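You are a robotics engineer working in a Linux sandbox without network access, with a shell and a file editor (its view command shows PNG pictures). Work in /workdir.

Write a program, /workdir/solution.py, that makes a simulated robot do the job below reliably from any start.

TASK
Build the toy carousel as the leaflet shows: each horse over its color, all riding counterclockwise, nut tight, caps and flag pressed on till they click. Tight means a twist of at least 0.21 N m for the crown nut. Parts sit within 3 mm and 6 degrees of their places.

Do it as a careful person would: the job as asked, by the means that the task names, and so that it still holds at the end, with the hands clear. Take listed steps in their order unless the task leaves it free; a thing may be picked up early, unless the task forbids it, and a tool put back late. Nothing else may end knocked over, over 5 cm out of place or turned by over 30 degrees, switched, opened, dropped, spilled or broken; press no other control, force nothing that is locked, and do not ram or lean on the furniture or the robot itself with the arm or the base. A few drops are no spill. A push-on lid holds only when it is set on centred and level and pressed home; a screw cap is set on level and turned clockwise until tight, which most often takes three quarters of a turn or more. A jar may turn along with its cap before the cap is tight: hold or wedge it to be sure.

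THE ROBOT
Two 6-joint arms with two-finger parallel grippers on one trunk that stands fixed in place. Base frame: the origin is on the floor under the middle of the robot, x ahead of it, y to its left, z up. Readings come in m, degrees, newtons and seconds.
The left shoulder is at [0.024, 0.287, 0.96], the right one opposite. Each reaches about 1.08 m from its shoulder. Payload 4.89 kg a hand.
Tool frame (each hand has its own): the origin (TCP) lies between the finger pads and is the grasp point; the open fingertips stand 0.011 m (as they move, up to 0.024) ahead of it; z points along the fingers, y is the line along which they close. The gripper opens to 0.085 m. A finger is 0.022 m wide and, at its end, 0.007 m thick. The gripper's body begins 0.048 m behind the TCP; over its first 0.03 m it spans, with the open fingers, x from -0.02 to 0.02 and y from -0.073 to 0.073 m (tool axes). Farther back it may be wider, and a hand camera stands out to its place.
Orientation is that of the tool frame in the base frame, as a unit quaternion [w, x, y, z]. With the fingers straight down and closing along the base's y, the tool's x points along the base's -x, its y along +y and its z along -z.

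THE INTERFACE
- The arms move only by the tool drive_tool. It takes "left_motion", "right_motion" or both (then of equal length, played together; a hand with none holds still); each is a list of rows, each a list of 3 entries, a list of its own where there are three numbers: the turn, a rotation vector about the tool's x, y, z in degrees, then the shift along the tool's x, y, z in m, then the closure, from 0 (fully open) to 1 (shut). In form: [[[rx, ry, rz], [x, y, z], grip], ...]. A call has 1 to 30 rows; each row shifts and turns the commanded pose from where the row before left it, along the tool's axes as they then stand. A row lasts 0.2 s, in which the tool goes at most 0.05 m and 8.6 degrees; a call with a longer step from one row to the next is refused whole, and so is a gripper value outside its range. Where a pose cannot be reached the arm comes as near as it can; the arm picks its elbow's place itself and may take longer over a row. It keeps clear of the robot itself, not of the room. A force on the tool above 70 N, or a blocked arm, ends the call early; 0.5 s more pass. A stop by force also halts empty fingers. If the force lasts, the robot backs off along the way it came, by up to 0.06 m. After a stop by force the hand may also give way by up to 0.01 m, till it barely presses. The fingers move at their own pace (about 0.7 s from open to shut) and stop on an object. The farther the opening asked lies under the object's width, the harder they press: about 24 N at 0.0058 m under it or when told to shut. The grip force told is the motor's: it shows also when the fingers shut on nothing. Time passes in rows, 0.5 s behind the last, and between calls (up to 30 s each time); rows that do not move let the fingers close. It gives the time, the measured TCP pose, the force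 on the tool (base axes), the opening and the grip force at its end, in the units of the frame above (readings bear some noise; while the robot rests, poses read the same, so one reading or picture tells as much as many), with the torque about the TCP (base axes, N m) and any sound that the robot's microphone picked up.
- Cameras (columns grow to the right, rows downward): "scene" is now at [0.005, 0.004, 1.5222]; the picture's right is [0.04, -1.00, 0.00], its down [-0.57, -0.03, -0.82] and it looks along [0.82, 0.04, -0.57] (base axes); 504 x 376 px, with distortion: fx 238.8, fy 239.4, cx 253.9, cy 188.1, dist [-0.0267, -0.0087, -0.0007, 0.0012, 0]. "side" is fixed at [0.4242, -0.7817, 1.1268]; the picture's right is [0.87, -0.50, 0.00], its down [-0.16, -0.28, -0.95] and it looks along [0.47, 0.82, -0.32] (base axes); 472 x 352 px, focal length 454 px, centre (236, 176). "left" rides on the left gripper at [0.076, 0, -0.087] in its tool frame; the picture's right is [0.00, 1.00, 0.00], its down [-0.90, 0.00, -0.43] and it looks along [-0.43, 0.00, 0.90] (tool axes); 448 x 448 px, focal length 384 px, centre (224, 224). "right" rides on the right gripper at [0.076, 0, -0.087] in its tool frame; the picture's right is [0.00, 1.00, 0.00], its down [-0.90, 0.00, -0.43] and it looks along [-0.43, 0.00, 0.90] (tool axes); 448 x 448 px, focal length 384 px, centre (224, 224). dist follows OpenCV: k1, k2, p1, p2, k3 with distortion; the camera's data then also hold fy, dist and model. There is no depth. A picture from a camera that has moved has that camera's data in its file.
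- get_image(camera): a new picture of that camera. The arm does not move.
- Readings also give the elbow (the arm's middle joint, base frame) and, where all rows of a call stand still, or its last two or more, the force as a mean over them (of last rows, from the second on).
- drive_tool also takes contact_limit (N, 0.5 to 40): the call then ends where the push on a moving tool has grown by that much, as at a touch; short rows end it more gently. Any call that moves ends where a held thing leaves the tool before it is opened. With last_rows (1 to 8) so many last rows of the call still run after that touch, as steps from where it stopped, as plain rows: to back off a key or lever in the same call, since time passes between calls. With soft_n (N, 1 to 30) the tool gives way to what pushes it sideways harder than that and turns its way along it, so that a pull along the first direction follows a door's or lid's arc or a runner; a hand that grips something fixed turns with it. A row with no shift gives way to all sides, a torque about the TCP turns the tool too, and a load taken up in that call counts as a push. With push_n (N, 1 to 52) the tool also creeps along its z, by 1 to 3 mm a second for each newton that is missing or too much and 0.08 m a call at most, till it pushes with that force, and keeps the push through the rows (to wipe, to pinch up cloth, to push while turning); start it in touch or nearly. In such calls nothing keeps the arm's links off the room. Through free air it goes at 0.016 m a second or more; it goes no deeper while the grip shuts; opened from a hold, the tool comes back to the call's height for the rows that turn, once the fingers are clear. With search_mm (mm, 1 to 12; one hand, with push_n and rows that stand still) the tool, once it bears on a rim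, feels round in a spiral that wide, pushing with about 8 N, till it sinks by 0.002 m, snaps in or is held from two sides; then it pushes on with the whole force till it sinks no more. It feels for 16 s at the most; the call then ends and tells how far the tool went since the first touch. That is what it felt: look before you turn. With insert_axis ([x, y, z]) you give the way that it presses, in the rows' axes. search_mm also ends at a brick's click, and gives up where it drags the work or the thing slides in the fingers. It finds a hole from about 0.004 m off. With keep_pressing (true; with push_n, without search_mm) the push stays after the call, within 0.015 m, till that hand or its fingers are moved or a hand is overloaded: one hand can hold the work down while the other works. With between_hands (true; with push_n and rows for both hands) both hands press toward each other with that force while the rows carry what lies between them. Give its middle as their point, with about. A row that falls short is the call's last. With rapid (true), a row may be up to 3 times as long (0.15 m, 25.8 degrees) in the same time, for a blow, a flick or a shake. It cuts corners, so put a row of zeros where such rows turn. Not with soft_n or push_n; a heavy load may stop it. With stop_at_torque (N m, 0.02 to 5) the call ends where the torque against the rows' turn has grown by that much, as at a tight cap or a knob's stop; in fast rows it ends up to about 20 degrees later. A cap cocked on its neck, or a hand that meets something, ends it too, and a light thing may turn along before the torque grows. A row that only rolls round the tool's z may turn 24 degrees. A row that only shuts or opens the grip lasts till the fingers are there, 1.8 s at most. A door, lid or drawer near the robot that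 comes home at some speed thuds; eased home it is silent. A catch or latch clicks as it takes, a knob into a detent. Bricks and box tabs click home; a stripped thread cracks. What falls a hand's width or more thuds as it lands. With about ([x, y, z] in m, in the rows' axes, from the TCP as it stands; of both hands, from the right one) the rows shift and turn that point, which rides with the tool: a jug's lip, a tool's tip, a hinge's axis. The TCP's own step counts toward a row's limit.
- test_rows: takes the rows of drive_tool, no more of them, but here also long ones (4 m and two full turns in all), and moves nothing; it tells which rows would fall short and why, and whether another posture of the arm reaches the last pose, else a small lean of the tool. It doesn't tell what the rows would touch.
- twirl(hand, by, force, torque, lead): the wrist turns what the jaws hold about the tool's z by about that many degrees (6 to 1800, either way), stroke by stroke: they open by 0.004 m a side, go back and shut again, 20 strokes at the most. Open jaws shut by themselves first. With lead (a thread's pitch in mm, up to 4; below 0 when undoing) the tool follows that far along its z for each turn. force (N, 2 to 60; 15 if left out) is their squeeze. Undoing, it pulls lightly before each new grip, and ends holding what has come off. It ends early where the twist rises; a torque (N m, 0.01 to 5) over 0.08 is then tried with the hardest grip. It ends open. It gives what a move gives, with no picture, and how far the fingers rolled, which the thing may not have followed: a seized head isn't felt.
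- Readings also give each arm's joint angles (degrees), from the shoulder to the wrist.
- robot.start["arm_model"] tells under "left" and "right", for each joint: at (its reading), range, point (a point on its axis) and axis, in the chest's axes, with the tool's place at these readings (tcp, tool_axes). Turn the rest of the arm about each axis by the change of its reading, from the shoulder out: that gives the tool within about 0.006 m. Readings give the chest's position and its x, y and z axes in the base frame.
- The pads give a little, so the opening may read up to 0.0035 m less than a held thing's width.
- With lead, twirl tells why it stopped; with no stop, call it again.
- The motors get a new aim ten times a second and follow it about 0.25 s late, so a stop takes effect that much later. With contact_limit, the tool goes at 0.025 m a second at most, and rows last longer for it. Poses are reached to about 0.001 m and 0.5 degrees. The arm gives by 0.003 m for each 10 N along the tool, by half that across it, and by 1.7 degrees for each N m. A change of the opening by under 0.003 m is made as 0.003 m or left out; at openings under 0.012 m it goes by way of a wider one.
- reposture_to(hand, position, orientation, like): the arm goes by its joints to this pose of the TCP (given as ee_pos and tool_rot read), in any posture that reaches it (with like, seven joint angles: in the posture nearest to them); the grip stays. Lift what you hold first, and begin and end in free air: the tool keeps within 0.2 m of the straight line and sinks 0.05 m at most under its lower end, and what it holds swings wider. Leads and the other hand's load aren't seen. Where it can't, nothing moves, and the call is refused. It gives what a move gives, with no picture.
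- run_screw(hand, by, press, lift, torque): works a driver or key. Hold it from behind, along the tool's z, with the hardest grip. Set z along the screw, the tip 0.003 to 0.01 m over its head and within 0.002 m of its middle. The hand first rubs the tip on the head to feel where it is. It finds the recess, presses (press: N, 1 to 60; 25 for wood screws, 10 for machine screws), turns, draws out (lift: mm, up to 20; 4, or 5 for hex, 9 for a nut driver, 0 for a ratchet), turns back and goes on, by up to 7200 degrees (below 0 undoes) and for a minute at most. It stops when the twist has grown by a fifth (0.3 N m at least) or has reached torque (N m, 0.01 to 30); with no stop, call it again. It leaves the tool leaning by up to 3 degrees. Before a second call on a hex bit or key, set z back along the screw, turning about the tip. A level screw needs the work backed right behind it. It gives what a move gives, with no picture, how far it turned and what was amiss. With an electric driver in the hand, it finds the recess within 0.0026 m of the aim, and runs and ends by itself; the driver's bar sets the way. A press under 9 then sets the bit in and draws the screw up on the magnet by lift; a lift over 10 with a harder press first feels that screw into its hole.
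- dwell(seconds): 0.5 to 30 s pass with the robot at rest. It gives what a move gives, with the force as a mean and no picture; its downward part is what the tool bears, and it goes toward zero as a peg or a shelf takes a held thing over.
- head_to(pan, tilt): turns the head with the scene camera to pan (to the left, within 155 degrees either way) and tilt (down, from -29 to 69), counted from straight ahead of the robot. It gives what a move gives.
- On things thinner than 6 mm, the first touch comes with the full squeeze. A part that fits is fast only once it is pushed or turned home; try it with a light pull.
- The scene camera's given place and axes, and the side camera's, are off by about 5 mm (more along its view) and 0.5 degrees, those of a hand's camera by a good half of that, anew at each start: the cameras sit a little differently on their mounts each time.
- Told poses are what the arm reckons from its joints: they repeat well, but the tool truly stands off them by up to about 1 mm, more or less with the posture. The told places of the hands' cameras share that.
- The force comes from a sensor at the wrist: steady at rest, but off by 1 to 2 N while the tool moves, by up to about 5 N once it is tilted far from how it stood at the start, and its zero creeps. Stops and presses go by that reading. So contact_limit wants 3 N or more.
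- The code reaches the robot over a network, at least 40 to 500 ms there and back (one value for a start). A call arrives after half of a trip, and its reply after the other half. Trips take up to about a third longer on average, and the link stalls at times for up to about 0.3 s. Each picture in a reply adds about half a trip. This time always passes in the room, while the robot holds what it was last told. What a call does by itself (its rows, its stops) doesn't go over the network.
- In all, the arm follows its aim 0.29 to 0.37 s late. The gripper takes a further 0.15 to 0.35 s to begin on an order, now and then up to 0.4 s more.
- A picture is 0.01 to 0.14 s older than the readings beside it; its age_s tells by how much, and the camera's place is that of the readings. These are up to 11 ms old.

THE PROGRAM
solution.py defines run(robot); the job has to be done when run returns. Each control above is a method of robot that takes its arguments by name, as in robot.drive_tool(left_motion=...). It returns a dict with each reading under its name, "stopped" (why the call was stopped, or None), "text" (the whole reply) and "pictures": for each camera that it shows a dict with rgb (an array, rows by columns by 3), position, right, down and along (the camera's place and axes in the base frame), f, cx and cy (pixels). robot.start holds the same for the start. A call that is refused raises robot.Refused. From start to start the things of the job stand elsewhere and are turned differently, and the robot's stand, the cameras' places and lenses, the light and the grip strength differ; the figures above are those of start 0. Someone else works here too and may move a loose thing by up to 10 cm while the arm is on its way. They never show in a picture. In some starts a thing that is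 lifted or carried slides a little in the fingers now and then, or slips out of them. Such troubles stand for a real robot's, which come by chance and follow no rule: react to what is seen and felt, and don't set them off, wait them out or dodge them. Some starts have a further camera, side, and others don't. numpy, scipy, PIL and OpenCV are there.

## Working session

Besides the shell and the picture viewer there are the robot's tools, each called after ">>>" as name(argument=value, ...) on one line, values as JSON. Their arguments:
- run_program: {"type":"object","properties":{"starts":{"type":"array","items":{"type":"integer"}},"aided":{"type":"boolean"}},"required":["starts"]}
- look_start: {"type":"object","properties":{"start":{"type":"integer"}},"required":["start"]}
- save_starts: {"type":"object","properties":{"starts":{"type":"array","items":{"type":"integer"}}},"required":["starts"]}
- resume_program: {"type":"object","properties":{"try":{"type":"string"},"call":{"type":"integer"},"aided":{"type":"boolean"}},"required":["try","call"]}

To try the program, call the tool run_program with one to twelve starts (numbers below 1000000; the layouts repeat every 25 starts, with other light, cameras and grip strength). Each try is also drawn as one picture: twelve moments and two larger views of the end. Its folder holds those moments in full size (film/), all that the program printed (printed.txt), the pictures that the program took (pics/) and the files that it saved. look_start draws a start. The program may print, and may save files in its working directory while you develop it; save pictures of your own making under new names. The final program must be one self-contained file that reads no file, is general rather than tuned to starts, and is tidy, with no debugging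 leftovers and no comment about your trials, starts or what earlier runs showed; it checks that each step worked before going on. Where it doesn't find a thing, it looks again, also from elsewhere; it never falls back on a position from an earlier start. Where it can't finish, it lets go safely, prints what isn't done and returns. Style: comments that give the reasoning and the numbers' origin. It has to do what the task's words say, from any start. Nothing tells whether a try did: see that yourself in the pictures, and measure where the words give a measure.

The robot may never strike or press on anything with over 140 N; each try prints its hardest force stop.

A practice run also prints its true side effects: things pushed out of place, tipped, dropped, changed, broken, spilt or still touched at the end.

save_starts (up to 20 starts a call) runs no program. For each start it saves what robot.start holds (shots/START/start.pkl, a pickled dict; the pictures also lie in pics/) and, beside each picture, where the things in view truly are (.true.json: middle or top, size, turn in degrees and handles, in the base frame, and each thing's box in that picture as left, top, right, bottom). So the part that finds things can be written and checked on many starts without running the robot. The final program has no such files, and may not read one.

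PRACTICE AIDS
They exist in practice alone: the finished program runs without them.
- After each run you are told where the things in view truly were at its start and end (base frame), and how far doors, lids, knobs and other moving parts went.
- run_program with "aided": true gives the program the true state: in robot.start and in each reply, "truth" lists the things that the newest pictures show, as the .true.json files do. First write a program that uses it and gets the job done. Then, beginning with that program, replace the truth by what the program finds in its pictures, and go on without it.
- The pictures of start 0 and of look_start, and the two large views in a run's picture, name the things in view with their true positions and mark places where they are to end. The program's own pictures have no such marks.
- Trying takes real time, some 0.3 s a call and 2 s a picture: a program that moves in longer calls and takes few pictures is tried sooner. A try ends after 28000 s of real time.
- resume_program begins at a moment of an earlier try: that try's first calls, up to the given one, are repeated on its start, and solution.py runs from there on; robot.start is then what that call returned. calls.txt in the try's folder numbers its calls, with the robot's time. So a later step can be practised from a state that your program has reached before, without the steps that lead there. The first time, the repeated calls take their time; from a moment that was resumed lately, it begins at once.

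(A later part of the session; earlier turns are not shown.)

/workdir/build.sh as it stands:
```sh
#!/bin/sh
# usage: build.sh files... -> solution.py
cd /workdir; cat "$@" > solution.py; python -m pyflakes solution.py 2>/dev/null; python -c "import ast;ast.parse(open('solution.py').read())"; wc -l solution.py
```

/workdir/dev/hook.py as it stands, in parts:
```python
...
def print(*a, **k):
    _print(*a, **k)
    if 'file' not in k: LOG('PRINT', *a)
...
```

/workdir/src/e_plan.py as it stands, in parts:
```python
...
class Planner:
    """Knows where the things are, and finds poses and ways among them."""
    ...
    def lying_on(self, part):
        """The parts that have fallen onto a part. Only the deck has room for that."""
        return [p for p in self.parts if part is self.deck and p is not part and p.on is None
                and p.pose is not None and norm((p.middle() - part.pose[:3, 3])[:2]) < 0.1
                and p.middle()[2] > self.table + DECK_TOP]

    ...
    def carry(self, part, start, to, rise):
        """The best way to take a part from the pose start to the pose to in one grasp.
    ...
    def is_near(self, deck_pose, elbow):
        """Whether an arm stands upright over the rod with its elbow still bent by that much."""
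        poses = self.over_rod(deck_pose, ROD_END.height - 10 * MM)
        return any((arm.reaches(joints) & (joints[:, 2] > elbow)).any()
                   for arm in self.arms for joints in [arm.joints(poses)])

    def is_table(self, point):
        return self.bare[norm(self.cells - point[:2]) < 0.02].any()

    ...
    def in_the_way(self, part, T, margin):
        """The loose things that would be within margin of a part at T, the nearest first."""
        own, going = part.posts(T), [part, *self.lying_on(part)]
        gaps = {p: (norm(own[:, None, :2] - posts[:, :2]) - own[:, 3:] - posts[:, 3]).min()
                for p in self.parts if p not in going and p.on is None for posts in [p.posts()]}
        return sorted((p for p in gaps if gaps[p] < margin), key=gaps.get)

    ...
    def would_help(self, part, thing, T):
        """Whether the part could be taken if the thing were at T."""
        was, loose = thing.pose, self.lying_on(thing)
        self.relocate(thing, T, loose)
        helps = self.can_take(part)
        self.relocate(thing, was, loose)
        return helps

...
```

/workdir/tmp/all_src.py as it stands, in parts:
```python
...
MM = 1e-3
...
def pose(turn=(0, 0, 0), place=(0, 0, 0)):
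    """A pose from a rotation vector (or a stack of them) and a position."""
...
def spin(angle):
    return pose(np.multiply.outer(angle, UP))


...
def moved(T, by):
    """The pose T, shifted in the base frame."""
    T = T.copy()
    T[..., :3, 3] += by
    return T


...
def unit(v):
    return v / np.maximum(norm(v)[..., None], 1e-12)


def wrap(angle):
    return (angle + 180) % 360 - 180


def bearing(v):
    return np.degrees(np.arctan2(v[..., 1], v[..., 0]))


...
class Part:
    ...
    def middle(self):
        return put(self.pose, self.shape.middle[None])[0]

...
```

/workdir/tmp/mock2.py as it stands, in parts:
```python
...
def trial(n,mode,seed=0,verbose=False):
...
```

```bash
cd /workdir; cat src/g_job.py | head -330; cat tmp/mock2.py
```

```text
# ---------------------------------------------------------------------------------------
# The job.
# ---------------------------------------------------------------------------------------

HOVER = 0.06            # the hand looks at a part from this far above its grasp,
ABOVE = 0.025           # and at a pin with the part held this far above it
CREEP = 2 * MM          # a row's step where a touch is due: it then ends at under 10 N
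TOUCH = 4               # N; the force reading is off by 1 to 2 N in motion
HARDEST = 56            # N; push fits take 45 N at the most
TWIST = 0.3             # N m; well over the 0.21 asked, as the reading is off by about 0.05
PITCH = 1.25            # mm, of the rod's thread
FASTENED = ('cap', 'nut', 'flag')
SEARCHED = ('pole', 'nut', 'flag')      # these are held stiffly enough to be rubbed about
# Offsets for a part that has caught: a widening spiral whose steps cross its middle.
PECKS = np.array([k ** 0.6 * np.array([np.cos(2.6 * k), np.sin(2.6 * k), 0])
                  for k in range(10)]) * 0.9 * MM


class Job:
    def __init__(self, robot):
        self.robot = robot
        self.world = Planner(robot)
        self.lookout = Lookout(robot, self.world)
        self.deck = self.world.deck
        self.bend = 15          # degrees that an elbow is to have left with the hand over the rod
        self.is_true = False    # the horses were seen to stand right, and nothing hit them since

    def mounted(self, kind):
        return [part for part in self.world.kind(kind) if part.on is self.deck]

    def build(self):
        """Go on step by step. After trouble, look and try anew, a dozen times for each part;
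        every third time, the whole table is looked over first."""
        self.lookout.survey()
        troubles, is_stuck = Counter(), False
        for _ in range(150):
            try:
                self.empty_hands()
                if is_stuck:
                    is_stuck = False
                    self.lookout.review()
                self.find_lost()
                if self.advance():
                    return
            except (Trouble, self.robot.Refused) as trouble:
                print(f'Trouble: {trouble}')
                done = sum(part.on is self.deck for part in self.world.parts)
                troubles[done] += 1
                is_stuck = troubles[done] % 3 == 0
                if troubles[done] > 11:
                    raise
        raise Trouble('no headway')

    def advance(self):
        """Work at the first of the leaflet's steps that isn't done. True when all are."""
        if not self.bring_near():
            return False
        for kind in STEPS:
            if kind == 'canopy' and not self.true_up():
                return False
            if not self.mount_next(kind):
                return False
        return True

    def find_lost(self):
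        """What is nowhere to be seen may have got under the canopy."""
        try:
            self.lookout.find_lost()
        except Trouble:
            if not self.uncover():
                raise
            self.lookout.find_lost()

    # -- Taking and setting down --------------------------------------------------------

    def reach_for(self, move):
        """Hover over the part till it is seen to lie still, then go down round it."""
        world, arm, part = self.world, move.arm, move.part
        for _ in range(3):
            before = part.pose
            world.go(arm, moved(part.pose @ inv(move.grasp), HOVER * UP), move.opening)
            self.lookout.look(arm, part)
            if part.lost or part.on and part.on.lost:
                raise Trouble(f'the {part.name} is not where it was')
            if part.kind != 'horse' and not is_upright(before):
                # However far it is seen to be rolled, the closing line stays level.
                roll = spin(turn_of(inv(before) @ part.pose)[2])
                move.grasp, move.to = move.grasp @ roll, move.to @ roll
            T = part.pose @ inv(move.grasp)
            cost = world.rate(arm, T[None], (move.opening,),
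                              world.posts(part, *world.pole_at(part.pose)), margin=0)
            if np.isinf(cost) or norm(turn_of(inv(arm.aim) @ T)) > 30:
                raise Trouble(f'the {part.name} has to be taken in another way')
            if norm(part.pose[:3, 3] - before[:3, 3]) < 4 * MM:
                self.descend(arm, T)
                return
        raise Trouble(f'the {part.name} keeps moving')

    def descend(self, arm, T):
        arm.play(arm.line(moved(T, 0.03 * UP), 0.02))
        if arm.play(arm.line(T, 4 * MM), touch=TOUCH + 1) and arm.aim[2, 3] > T[2, 3] + 3 * MM:
            raise Trouble('the fingers met something on their way down')

    def pick(self, move):
        arm, part = move.arm, move.part
        part.misses += 1
        self.reach_for(move)
        arm.set_opening(0)
        width = arm.read('gripper_width')
        if not 0.8 * move.width - 1.5 * MM < width < move.width + 4 * MM:
            arm.set_opening(move.opening)
            part.lost = part.fallen = part.kind in STEPS
            raise Trouble(f'the fingers missed the {part.name}')
        # The pads centre the part and square it up; what is left of the arm's error is a
        # turn about the closing line and a shift across it.
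        error = inv(arm.measured()) @ part.pose @ inv(move.grasp)
        arm.taken = pose(turn_of(error) * (0, 1, 0), error[:3, 3] * (1, 0, 1)) @ move.grasp
        arm.load, arm.grasp, arm.width = part, arm.taken, width
        arm.origin, part.on, part.misses = (part.pose, part.on), None, 0

    def release(self, arm):
        part = arm.load
        self.world.relocate(part, arm.measured() @ arm.grasp)
        arm.load = None
        arm.set_opening(min(arm.width + RELEASE, WIDE_OPEN))

    def put_down(self, arm, to):
        """Lower the held part till the table takes it."""
        world, part = self.world, arm.load
        to = moved(to, (world.table - put(to, part.shape.corners)[:, 2].min()) * UP)
        world.go(arm, moved(to @ inv(arm.grasp), 0.03 * UP))
        self.lookout.look(arm)
        T = to @ inv(arm.grasp)
        arm.play(arm.line(moved(T, 0.03 * UP)))
        arm.play(arm.line(moved(T, -3 * MM * UP), CREEP), touch=TOUCH)
        self.release(arm)
        part.stops += 1
        T = stood_up(part.pose) if is_upright(to) else part.pose
        world.relocate(part, moved(T, (to[2, 3] - T[2, 3]) * UP))
        part.lost = part.fallen = not is_upright(to)      # it may roll or topple
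        # A part that was turned over may overhang the fingers, so they leave along their length.
        back = arm.aim @ shift(z=-0.04)
        if arm.reaches(arm.joints(back)):
            arm.play(arm.line(back, 0.015))

    def transfer(self, move):
        part, was, loose = move.part, move.part.pose, self.world.lying_on(move.part)
        self.is_true &= part is not self.deck
        try:
            self.pick(move)
            self.put_down(move.arm, move.to)
        finally:    # what lay on the deck has come along, and may have rolled
            for rider in loose:
                rider.pose, rider.lost, rider.fallen = part.pose @ inv(was) @ rider.pose, True, True
        # Held by its round rod, the deck may not have followed a turn all the way.
        part.lost |= bool(loose)

    def put_away(self, arm):
        """Lay the held part on a free spot, as it was taken; a pole goes back in the rack."""
        world, part = self.world, arm.load
        was, holder = arm.origin
        if holder is world.rack and not holder.lost:
            world.go(arm, moved(was @ inv(arm.grasp), 0.04 * UP))
            view = self.lookout.look(arm)
            if not holder.lost and self.lower(arm, was, moved(was, 19 * MM * UP), view.tool):
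                self.release(arm)
                part.on = holder
                return
        T = stood_up(was) if is_upright(was) else was
        stops = [set_down(part.shape, spin(heading) @ T, spot)
                 for spot in world.spots(part) for heading in range(0, 360, 45)]
        cost = world.rate(arm, np.reshape(stops, (-1, 4, 4)) @ inv(arm.grasp),
                          (arm.width, arm.width + RELEASE), world.posts(), 0.03, -3 * MM)
        if not np.isfinite(cost).any():
            raise Trouble(f'there is no place to put the {part.name} down')
        self.put_down(arm, stops[cost.argmin()])
        part.lost = part.fallen = part is not self.deck     # it may have been seen wrongly

    def empty_hands(self):
        """After trouble: note what has fallen, and put away what is still held."""
        for arm in self.world.arms:
            part = arm.load
            if part and arm.holds():
                self.put_away(arm)
            elif part:
                T = arm.measured() @ arm.grasp
                T = set_down(part.shape, T, np.r_[T[:2, 3], self.world.table])
                self.world.relocate(part, T)
                arm.load, part.lost, part.fallen = None, True, part is not self.deck
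                self.is_true &= norm((T - self.deck.pose)[:2, 3]) > part.shape.radius + 0.2
                self.robot.dwell(seconds=2)     # it may still be rolling
                arm.set_opening(min(arm.width + RELEASE, WIDE_OPEN))

    # -- Mounting -------------------------------------------------------------------------

    def mount_next(self, kind):
        """Mount one more part of a kind, or make the last one fast. True when all are done."""
        world = self.world
        for part in self.mounted(kind):
            if kind in FASTENED and not part.fast and part.tries < (7 if kind == 'nut' else 4):
                if kind != 'flag' or not self.set_right(part):
                    part.tries += 1
                    (self.tighten if kind == 'nut' else self.press)(part)
                return False
        loose = [part for part in world.kind(kind) if part.on is not self.deck]
        if not loose:
            return True
        if any(self.lay_bare(part) for part in loose if part.misses > 1 and part.on is None):
            return False
        move, disc = self.choose(kind, loose)
        if move is None:
            if self.bend < 45 and all(map(world.can_take, loose)):
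                self.bend += 10     # it is their places that no hand gets to
            else:
                self.set_free(loose)
            return False
        if kind == 'canopy' and not move.is_relay:
            # Once held, it hides the whole carousel from the camera.
            if self.lookout.visit(move.arm, self.deck.pose[:3, 3] + 0.12 * UP, 0.24):
                self.lookout.look(move.arm)
        self.pick(move)
        move.part.disc = disc
        if move.is_relay:
            self.put_down(move.arm, move.to)
        else:
            self.insert(move.arm, move.to)
        return False

    def choose(self, kind, loose):
        """The next carry. The far discs come first, while nothing stands before them."""
        world, deck = self.world, self.deck
        taken = [part.disc for part in self.mounted(kind)]
        discs = [None] if len(world.kind(kind)) == 1 else sorted(
            (c for c in COLOURS if c not in taken), key=lambda c: -(deck.pose @ SEATS[c])[0, 3])
        rise, plans = (STEPS[kind][1] + 15) * MM, []
        for way, disc in product((world.direct, world.relay), discs):
            move = cheapest(way(part, deck.pose @ seat_of(kind, disc), rise)
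                            for part in loose if kind != 'horse' or part.colour == disc)
            plans += [(move, disc)] if move else []
            if move and move.cost < GOOD + 10 * move.is_relay:
                break
        return min(plans, key=lambda plan: plan[0].cost, default=(None, None))

    def set_free(self, parts):
        """No hand gets at these parts: push one out, or else take away what hems it in."""
        if any(map(self.shove, parts)):
            return
        move = next(filter(None, map(self.world.make_room, parts)), None)
        if move:
            self.transfer(move)
        elif not (self.uncover() or any(map(self.open_up, parts))):
            for part in parts:
                part.lost = part.fallen = True      # it may have been seen wrongly
            raise Trouble(f'no way was found to bring a {parts[0].kind} to its place')

    def lay_bare(self, part):
        """A part that is missed again and again may be half hidden by what it lies against,
        so that is taken away. Tells whether it was."""
        world, was = self.world, part.pose
        # How it lies is in doubt, so for this plan it counts as sunk into the table.
        part.pose = moved(was, (world.table - part.posts()[:, 2].max()) * UP)
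        move = next(filter(None, (world.aside(thing, thing.pose)
                                  for thing in world.in_the_way(part, was, 0.025)
                                  if thing.kind in STEPS)), None)
        if move is None:
            part.pose = was
            return False
        part.lost, part.fallen, part.misses = True, True, 0
        self.transfer(move)
        return True

    def shove(self, part):
        """Push a part out of a tight place. Tells whether there was a way."""
        world, before = self.world, part.pose
        stroke = part.nudges < 3 and not world.can_take(part) and world.stroke(part)
        if not stroke:
            return False
        part.nudges += 1
        arm, start, end = stroke
        world.go(arm, moved(start, HOVER * UP), 0.0)
        self.lookout.look(arm)
        if not part.lost and norm((part.pose - before)[:3, 3]) < 4 * MM:
            self.descend(arm, start)
            arm.play(arm.line(end, 5 * MM), touch=2 * TOUCH)
            part.pose = moved(part.pose, (arm.aim - start)[:3, 3])
            part.lost = part.fallen = True
        return True

    def open_up(self, part):
        """Swing a horse aside that stands over a fallen part; if that doesn't lay the part
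        bare, it may sweep it out. Tells whether it did."""
        def hinders(angle):
            return not world.would_help(part, horse, world.set_on(horse) @ spin(angle))

        world = self.world
        for horse in sorted(self.mounted('horse'), key=lambda p: norm(p.middle() - part.middle())):
            if norm((horse.middle() - part.middle())[:2]) > 0.06 or world.can_take(part):
                break
            off = turn_of(inv(world.set_on(horse)) @ horse.pose)[2]
            self.is_true = False
            if self.swing(horse, sorted(off + np.array([40, -40, 60, -60]), key=hinders)):
                part.lost = part.fallen = True
                return True
        return False

    def uncover(self):
        """Take the canopy off again, if no nut holds it. Tells whether it did."""
        canopy = self.world.canopy
        is_loose = canopy.on and not canopy.lost and not self.mounted('nut') and canopy.stops < 6
        move = is_loose and self.world.aside(canopy, canopy.pose)
        if move:
            self.is_true = False
            self.pick(move)
            move.arm.nudge(STEPS['canopy'][1] * MM * UP, 5 * MM)
            self.put_down(move.arm, move.to)
        return bool(move)

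    def target(self, part, to, view):
        """The held part's pose at its seat, and where it first meets the pin's tip or the
        hole. A round part keeps the heading of the pose to."""
        seat = self.deck.pose @ seat_of(part.kind, part.disc)
        if part.shape.is_round:
            seat = moved(to, seat[:3, 3] - to[:3, 3])
        if part.disc is None:
            seat = moved(seat, np.r_[self.lookout.rod_top(view)[:2] - seat[:2, 3], 0])
        entry = moved(seat, STEPS[part.kind][1] * MM * UP)
        for pole in self.world.pole_at(seat):
            entry[:2, 3] = put(pole.pose, POLE.height * UP[None])[0, :2]
"""planning-only mock: python mock.py mode first last   (mode: plain | moved | drop:<kind>)"""
import sys,io,contextlib
from dat import *
import os
class Refused(Exception): pass
class Stuck(Exception): pass
class Fake:
    Refused=Refused
    def __init__(s,n):
        s.start=lay.robot(n).start; s.r={k:v for k,v in s.start.items() if k!='pictures'}; s.r.update(text='',stopped=None); s.T={h:Arm(s,h).aim for h in('left','right')}; s.block=0; s.t=0
    def drive_tool(s,**k):
        for h in s.T:
            for t,p,g in k.get(h+'_motion',[]):
                assert norm(np.array(t))<8.6 and norm(np.array(p))<0.05,(t,p)
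                s.T[h]=s.T[h]@pose(t,p); s.t+=0.2; s.r[h+'_gripper_width']=max(s.block,0.085*(1-g))
            s.r[h+'_ee_pos']=s.T[h][:3,3]; s.r[h+'_tool_rot']=np.roll(Rotation.from_matrix(s.T[h][:3,:3]).as_quat(),1)
        s.t+=0.9; return dict(s.r)
    def dwell(s,seconds): return s.r
    def twirl(s,**k): return dict(s.r,stopped='torque asked for')
LYING=(0,90,0); RESTS=dict(column=[shift(),pitch(90)],pole=[pitch(90)],horse=[shift(),pose((90,0,0)),pose((-90,0,0))],cap=[shift(),pitch(90),pitch(180)],nut=[shift(),pitch(90),pitch(180)],flag=FLAG_RESTS,canopy=[shift()])
def free(w,p,T,gap=0.012):
    P=w.posts(p); q=p.posts(T)
    return (norm(q[:,None,:2]-P[:,:2])-q[:,None,3]-P[:,3]).min()>gap and 0.57<T[0,3]<1.05 and abs(T[1,3])<0.5
def trial(n,mode,seed=0,verbose=False):
    rng=np.random.default_rng(n*100+seed); r=Fake(n); j=Job(r); w=j.world; lo=j.lookout; log=[]
    src=lay.layout(globals(),n); w.bare[(w.cells[...,0]>0.56)&(w.cells[...,0]<1.05)&(abs(w.cells[...,1])<0.55)]=True
    hs=[p for p in src if p.kind=='horse']; rng.shuffle(hs)
    for p in w.parts:
        c=[q for q in (hs if p.kind=='horse' else src) if q.kind==p.kind]
        if c: p.pose=c[0].pose; p.lost=False; (hs if p.kind=='horse' else src).remove(c[0])
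    for p,hole in zip(w.kind('pole'),RACK_HOLES): p.pose,p.on,p.lost=w.rack.pose@hole,w.rack,False
    def scatter(p,rests,around=None,reach=0.12):
        for _ in range(2000):
            xy=rng.uniform((0.58,-0.4),(1.0,0.4)) if around is None else around+rng.uniform(-reach,reach,2)
            T=set_down(p.shape,spin(rng.uniform(0,360))@rests[rng.integers(len(rests))],np.r_[xy,w.table])
            if free(w,p,T,0.025 if around is None else 0.002) and (around is not None or p.kind not in('flag','nut') or xy[0]<0.83 and xy[1]>-0.02): p.pose=T; p.lost=False; return
    for p in w.parts:
        if p.pose is None: scatter(p,RESTS[p.kind][:5 if p.kind=='flag' else 1])
    if mode=='moved':
        for _ in range(500):
            a=rng.uniform(0,6.3); T=moved(w.deck.pose,np.r_[np.cos(a),np.sin(a),0]*rng.uniform(0.06,0.1))
            if free(w,w.deck,T,0.005) and T[0,3]<0.9: w.deck.pose=T; break
    lo.survey=lambda:None; lo.inspect=lambda p:None
    def look(arm,*c):
        if arm.load: w.relocate(arm.load,arm.aim@arm.grasp)
        return types.SimpleNamespace(tool=arm.aim,fits={})
    lo.look=look; lo.rod_top=lambda v:put(w.deck.pose,ROD_END.height*UP[None])[0]
    def find(p):
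        T=p.pose
        if p.kind=='deck': p.lost=False; return
        if p.kind=='pole' and is_upright(T): T=moved(pose(LYING),T[:3,3])
        if not is_upright(T) and p.kind in('pole','cap','column'): T=moved(spin(bearing(T[:2,2]))@pose(LYING),T[:3,3]) if lean(T)<135 else T
        m=put(T,p.shape.middle[None])[0]; r_=norm(m[:2]-w.deck.pose[:2,3]); lev=w.table+(DECK_TOP if r_<0.1 else 0)
        T=moved(T,(lev-put(T,p.shape.corners)[:,2].min())*UP)
        if r_>=0.1:
            for _ in range(200):
                q=p.posts(T)
                if (norm(q[:,:2]-w.deck.pose[:2,3])-q[:,3]).min()>0.107: break
                T=moved(T,np.r_[(m[:2]-w.deck.pose[:2,3])/r_,0]*0.001)
        p.pose=T; p.lost=p.fallen=False; p.on=None
    lo.find=find
    def lower(arm,seat,entry,tool): arm.play(arm.line(seat@inv(arm.grasp))); return True
    j.lower=lower
    def push(arm,p,most,travel):
        if most>30 or mode=='press' and 0: r.r['text']='heard snap'; arm.note(r.r); r.r['text']=''; p.fast=True
    j.push=push
    on=Arm.nudge
    for a in w.arms: a.nudge=(lambda a:lambda by,step=ROW_SHIFT,touch=None:on(a,by,step) or bool(touch))(a)
    orf=j.reach_for
    def reach_for(m):
        r.block=0; orf(m); r.block=m.width
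        log.append('%s%s:%s%.0f'%(m.part.kind[:3],'~'*m.is_relay,m.arm.name[0],m.cost))
    j.reach_for=reach_for
    ot=j.tighten
    def tighten(nut): ot(nut); nut.fast=True; nut.pose=w.set_on(nut)
    j.tighten=tighten
    oi=j.insert; state=dict(k=rng.integers(len(w.kind(mode[5:]))) if mode[:4] in('drop','deck') else -1)
    def insert(arm,to):
        p=arm.load
        if mode=='drop:'+p.kind:
            state['k']-=1
            if state['k']==-1:
                arm.load=None; s=rng.uniform()**2; scatter(p,RESTS[p.kind],(1-s)*arm.origin[0][:2,3]+s*to[:2,3],0.1); p.disc=None
                arm.play(arm.through(w.climb(arm,arm.aim,0.12)[1:],arm.aim))
                log.append('DROP(%.2f,%.2f,l%.0f,h%.0f)'%(*p.pose[:2,3],lean(p.pose),bearing(p.pose[:2,2 if 45<lean(p.pose)<135 else 0]))); raise Trouble('dropped')
        if mode=='deck:'+p.kind:
            state['k']-=1
            if state['k']==-1:
                arm.load=None; B=np.vstack([balls_of(q,q.pose) for q in w.parts if q.on is w.deck]); rests=RESTS[p.kind]
                def gap(T):
                    b=balls_of(p,T); return (norm(b[:,None,:3]-B[:,:3])-b[:,3:]-B[:,3]).min()
                while True:
                    xy=rng.uniform(-0.09,0.09,2); T=spin(rng.uniform(0,360))@rests[rng.integers(len(rests))]
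                    T=moved(T,w.deck.pose[:3,3]+np.r_[xy,0]-put(T,p.shape.middle[None])[0]); T=moved(T,(w.table+DECK_TOP-put(T,p.shape.corners)[:,2].min())*UP)
                    if norm(xy)<0.09 and 0<gap(T)<(0.003 if seed%2==0 else 1): break
                p.pose=T; p.disc=None; arm.play(arm.through(w.climb(arm,arm.aim,0.12)[1:],arm.aim))
                log.append('DROP(%.0f,%.0f,l%.0f,h%.0f,k%d)'%(*xy*1000,lean(T),bearing(T[:2,2]),len(j.mounted(p.kind)))); raise Trouble('dropped')
        oi(arm,to)
    om=j.mount_next
    class Done(Exception): pass
    def mount_next(kind):
        r_=om(kind)
        if r_ and kind==mode[5:]: raise Done
        return r_
    j.mount_next=mount_next
    osh=j.shove
    def shove(p):
        r_=osh(p)
        if r_: log.append('SHOVE~')
        return r_
    j.shove=shove
    j.insert=insert
    osf=j.set_free
    def set_free(parts):
        try: osf(parts)
        except Trouble:
            state['stuck']=state.get('stuck',0)+1
            if state['stuck']>=int(os.environ.get('STUCK',1)): raise Stuck
            raise
    j.set_free=set_free
    d0=w.deck.pose[:2,3].copy(); out=io.StringIO(); t=time.process_time(); ok=True
    with contextlib.redirect_stdout(out):
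        try: j.build()
        except Trouble as e: ok=False
        except Done: pass
        except Stuck: ok=False
    tr=[l for l in dict.fromkeys(out.getvalue().split('\n')) if l.startswith('Trouble') and 'dropped' not in l]
    odd=[l for l in log if '~' in l or 'DROP' in l or 'dec' in l or int(l.split(':')[1][1:])>9]
    if verbose or not ok or tr or mode!='plain' and 0: print(n,seed,'OK ' if ok else 'FAIL','deck',d0,'->',w.deck.pose[:2,3]-d0,'t%.0f cpu%.0f'%(r.t,time.process_time()-t),' '.join(odd),tr,flush=True)
    return ok,j
if __name__=='__main__':
    mode=sys.argv[1]; res=[trial(n%25,mode,n//25,len(sys.argv)>4)[0] for n in (range(int(sys.argv[2]),int(sys.argv[3])) if ',' not in sys.argv[2] else eval(sys.argv[2]))]; print(mode,sum(res),'of',len(res))
```

```bash
cd /workdir/tmp; cat > dbg_deck.py <<'E'
import mock2, sys
from mock2 import *
n=int(sys.argv[1])
orig=Planner.make_room
def mr(w,part):
    deck=w.deck
    if part in w.lying_on(deck):
        behind = bearing(-deck.pose[:3, 3]) - bearing(part.middle() - deck.pose[:3, 3])
        turns = wrap(behind + np.array([0, 30, -30, 60, -60, 90, -90]))
        for nearer in (0,0.04):
            for turn in turns:
                T=moved(deck.pose, (-nearer, 0, 0)) @ spin(turn)
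                way = unit((T - deck.pose)[:3, 3])
                print(n,nearer,round(turn),'way',way.any(),'near',w.is_near(T,17),'tab',w.is_table(T[:3,3]+0.12*way),'itw',[p.name for p in w.in_the_way(deck,T,4*MM)],'help',w.would_help(part,deck,T),'carry',bool(w.carry(deck,deck.pose,T,0.03)),file=sys.stderr)
    else: print('not on deck',part.name,part.middle()-deck.pose[:3,3],file=sys.stderr)
    return orig(w,part)
Planner.make_room=mr
trial(n%25,'deck:pole',n//25,True)
E
(OMP_NUM_THREADS=1 timeout 200 python dbg_deck.py 2 > d2.txt 2>&1 &  OMP_NUM_THREADS=1 timeout 200 python dbg_deck.py 18 > d18.txt 2>&1; wait); cat d2.txt d18.txt
```

```text
2 0 -132 way False near True tab True itw [] help False carry True
2 0 -102 way False near True tab True itw [] help False carry True
2 0 -162 way False near True tab True itw [] help False carry True
2 0 -72 way False near True tab True itw [] help False carry True
2 0 168 way False near True tab True itw [] help False carry True
2 0 -42 way False near True tab True itw [] help False carry True
2 0 138 way False near True tab True itw [] help False carry True
2 0.04 -132 way True near True tab True itw [] help False carry True
2 0.04 -102 way True near True tab True itw [] help False carry True
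2 0.04 -162 way True near True tab True itw [] help False carry True
2 0.04 -72 way True near True tab True itw [] help False carry True
2 0.04 168 way True near True tab True itw [] help False carry True
2 0.04 -42 way True near True tab True itw [] help False carry True
2 0.04 138 way True near True tab True itw [] help False carry True
2 0 -132 way False near True tab True itw [] help False carry True
2 0 -102 way False near True tab True itw [] help False carry True
2 0 -162 way False near True tab True itw [] help False carry True
2 0 -72 way False near True tab True itw [] help False carry True
2 0 168 way False near True tab True itw [] help False carry True
2 0 -42 way False near True tab True itw [] help False carry True
2 0 138 way False near True tab True itw [] help False carry True
2 0.04 -132 way True near True tab True itw [] help False carry True
2 0.04 -102 way True near True tab True itw [] help False carry True
2 0.04 -162 way True near True tab True itw [] help False carry True
2 0.04 -72 way True near True tab True itw [] help False carry True
2 0.04 168 way True near True tab True itw [] help False carry True
2 0.04 -42 way True near True tab True itw [] help False carry True
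2 0.04 138 way True near True tab True itw [] help False carry True
2 0 FAIL deck [0.85 0.04] -> [0. 0.] t157 cpu102 DROP(30,-31,l90,h42,k4) hor~:r36 []
18 0 131 way False near True tab True itw [] help False carry True
18 0 161 way False near True tab True itw [] help False carry True
18 0 101 way False near True tab True itw [] help False carry True
18 0 -169 way False near True tab True itw [] help False carry True
18 0 71 way False near True tab True itw [] help False carry True
18 0 -139 way False near True tab True itw [] help False carry True
18 0 41 way False near True tab True itw [] help False carry True
18 0.04 131 way True near True tab True itw [] help False carry True
18 0.04 161 way True near True tab True itw [] help False carry True
18 0.04 101 way True near True tab True itw [] help False carry True
18 0.04 -169 way True near True tab True itw [] help False carry True
18 0.04 71 way True near True tab True itw [] help False carry True
18 0.04 -139 way True near True tab True itw [] help False carry True
18 0.04 41 way True near True tab True itw [] help False carry True
18 0 FAIL deck [0.82 0.08] -> [0. 0.] t131 cpu52 DROP(19,27,l90,h-163,k1) []
```

```bash
cd /workdir; cat runs/052_start180/printed.txt | head -40; sed -n 60,125p runs/052_start180/calls.txt | cut -c1-150; cat dev/resume.py; cat dev/drops.py; cat dev.sh
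```

```text
Trouble: the pole slipped out of the fingers
Trouble: the pole slipped out of the fingers
Trouble: no way was found to bring a pole to its place
Trouble: no way was found to bring a pole to its place
Trouble: no way was found to bring a pole to its place
Trouble: no way was found to bring a pole to its place
Trouble: no way was found to bring a pole to its place
Trouble: no way was found to bring a pole to its place
Trouble: no way was found to bring a pole to its place
Trouble: no way was found to bring a pole to its place
Trouble: no way was found to bring a pole to its place
Trouble: no way was found to bring a pole to its place
Trouble: no way was found to bring a pole to its place
Trouble: no way was found to bring a pole to its place
Giving up: no way was found to bring a pole to its place
Not done: pole (2 of 5).
Not done: horse (5 of 5).
Not done: cap (5 of 5).
Not done: canopy (1 of 1).
Not done: nut (1 of 1).
Not done: flag (1 of 1).
60 129.9 s drive_tool
61 135.6 s drive_tool
62 137.8 s drive_tool
63 139.4 s drive_tool
64 139.4 s get_image
65 146.3 s drive_tool
66 148.1 s drive_tool
67 152.6 s drive_tool
68 152.8 s get_image
69 154.6 s drive_tool
70 157.4 s drive_tool
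71 158.7 s drive_tool
72 161.5 s drive_tool
73 161.6 s get_image
74 163.2 s drive_tool
75 167.7 s drive_tool
76 170.2 s drive_tool
77 171.6 s drive_tool
78 173.1 s drive_tool
79 173.2 s get_image
80 175.3 s drive_tool
81 176.7 s drive_tool
82 179.0 s drive_tool
83 179.1 s get_image
84 180.9 s drive_tool
85 183.6 s drive_tool
86 184.9 s drive_tool
87 188.1 s drive_tool
88 190.7 s dwell
89 192.2 s drive_tool
90 197.4 s drive_tool
91 199.0 s drive_tool
92 203.9 s drive_tool
93 204.0 s get_image
94 210.4 s drive_tool
95 212.2 s drive_tool
96 217.5 s drive_tool
97 217.6 s get_image
98 220.7 s drive_tool
99 220.8 s get_image
100 225.5 s drive_tool
101 225.5 s get_image
102 231.5 s drive_tool
103 233.1 s drive_tool
104 236.2 s drive_tool
105 236.3 s get_image
106 238.0 s drive_tool
107 240.8 s drive_tool
108 242.1 s drive_tool
109 245.0 s drive_tool
110 247.6 s dwell
111 249.3 s drive_tool
112 251.2 s drive_tool
113 253.9 s drive_tool
114 254.0 s get_image
115 258.2 s drive_tool
116 258.3 s get_image
117 261.2 s drive_tool
118 261.3 s get_image
119 267.2 s drive_tool
120 270.0 s drive_tool
121 270.1 s get_image
122 271.8 s drive_tool
123 274.6 s drive_tool
124 276.1 s drive_tool
125 281.0 s drive_tool


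# ---- DEV: go on from a saved state ----
def _load_states(run):
    f = open(f'/workdir/runs/{run}/states.pkl', 'rb'); S = {}
    while True:
        try: s = pickle.load(f)
        except Exception: return S
        S[s['n']] = s
_run2 = run
def run(robot):
    name, n, limit = open('/workdir/dev/resume.txt').read().split(); _G['limit'] = float(limit); n = int(n); S = _load_states(name)
    first = pickle.load(open(f'/workdir/shots/{int(name.split("start")[1]) % 25}/start.pkl', 'rb'))
    robot.start.setdefault('arm_model', first['arm_model'])
    if 'left_ee_pos' not in robot.start: robot.start.update({k: v for k, v in robot.dwell(seconds=0.5).items() if k != 'pictures'})
    def survey(self):
        w = self.world; s = S[n + 1]; w.table = s['table']
        for arm in w.arms: arm.eye.__dict__.update([S[k] for k in S if k <= n and S[k]['arm'] == arm.name][-1]['eye'])
        for p, d in zip(w.parts, s['parts']):
            p.__dict__.update(d); p.on = None if d['on'] is None else w.parts[d['on']]
        w.bare[(w.cells[..., 0] > 0.6) & (w.cells[..., 0] < 1.0) & (abs(w.cells[..., 1]) < 0.45)] = True
    Lookout.survey = survey
    for step in ('true_up', 'bring_near'):
        def guard(self, f=getattr(Job, step)): return True if self.world.canopy.on else f(self)
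        setattr(Job, step, guard)
    _run2(robot)


# ---- DEV: lets parts go in mid-carry, to practise the recovery ----
_ODDS = dict(column=0.2, pole=0.06, horse=0.1, cap=0.1, canopy=0.15, nut=0.25, flag=0.2)
def _picked(s, r, dt, m):
    if 'rng' not in _G: _G['rng'] = np.random.default_rng(int(abs(s.world.arms[0].eye.error[0, 3]) * 1e9)); _G['dropped'] = set()
    if m.part not in _G['dropped'] and _G['rng'].uniform() < _ODDS.get(m.part.kind, 0): _G['drop'] = m.arm; _G['dropped'].add(m.part)
_wrap(Job, 'pick', after=_picked)
_play0 = Arm.play
def _dropping(arm, poses=(), rest=2, touch=None):
    if _G.get('drop') is not arm or len(poses) < 3 or not arm.load: return _play0(arm, poses, rest, touch)
    _G['drop'] = None; k = int(min(_G['rng'].integers(3, 13), len(poses)))
    P = np.array([arm.aim, *poses[:k]]); st = inv(P[:-1]) @ P[1:]; o = 1 - min(arm.width + 0.014, 0.085) / 0.085
    rows = [[t.tolist(), s[:3, 3].tolist(), 1.0 if i < k - 2 else float(o)] for i, (t, s) in enumerate(zip(turn_of(st), st))] + [[[0, 0, 0], [0, 0, 0], float(o)]] * 4
    arm.note(arm.robot.drive_tool(**{arm.name + '_motion': rows})); arm.aim = arm.measured()
    LOG('DROP', _nm(arm.load), 'row', k, 'of', len(poses), (arm.aim @ arm.grasp)[:3, 3] / MM)
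    arm.reading = dict(arm.reading, stopped='left the tool')
    raise Trouble('dropped on purpose')
Arm.play = _dropping
_wrap(Planner, 'make_room', after=lambda s, r, dt, p: LOG('MAKE ROOM', _nm(p), r and (_nm(r.part), r.to[:3, 3] / MM), '%.0fs' % dt))
_tumbled = tumbled
def tumbled(views, part, others, point):
    t = _time.process_time(); f = _tumbled(views, part, others, point)
    LOG('  tumbled#%d' % _G['n'], len(views), 's%.2f a%.2f g%.2f h%.2f' % (f.support, f.agreement, f.ground, f.share), f.pose[:3, 3] / MM, 'l%.0f' % lean(f.pose), '%.0fs' % (_time.process_time() - t)); return f
_wrap(Planner, 'stroke', after=lambda s, r, dt, p: LOG('SHOVE', _nm(p), r and (r[0].name, r[1][:3, 3] / MM, (r[2] - r[1])[:3, 3] / MM, 'tilt %.0f' % (180 - lean(r[1])))))
_wrap(Job, 'uncover', after=lambda s, r, dt: r and LOG('UNCOVER'))
#!/bin/sh
cd /workdir; ./build.sh src/[a-y]_*.py dev/hook.py "$@"
```

```bash
cd /workdir; cmp solution.py final_v6.py && echo same
```

```text
same
```

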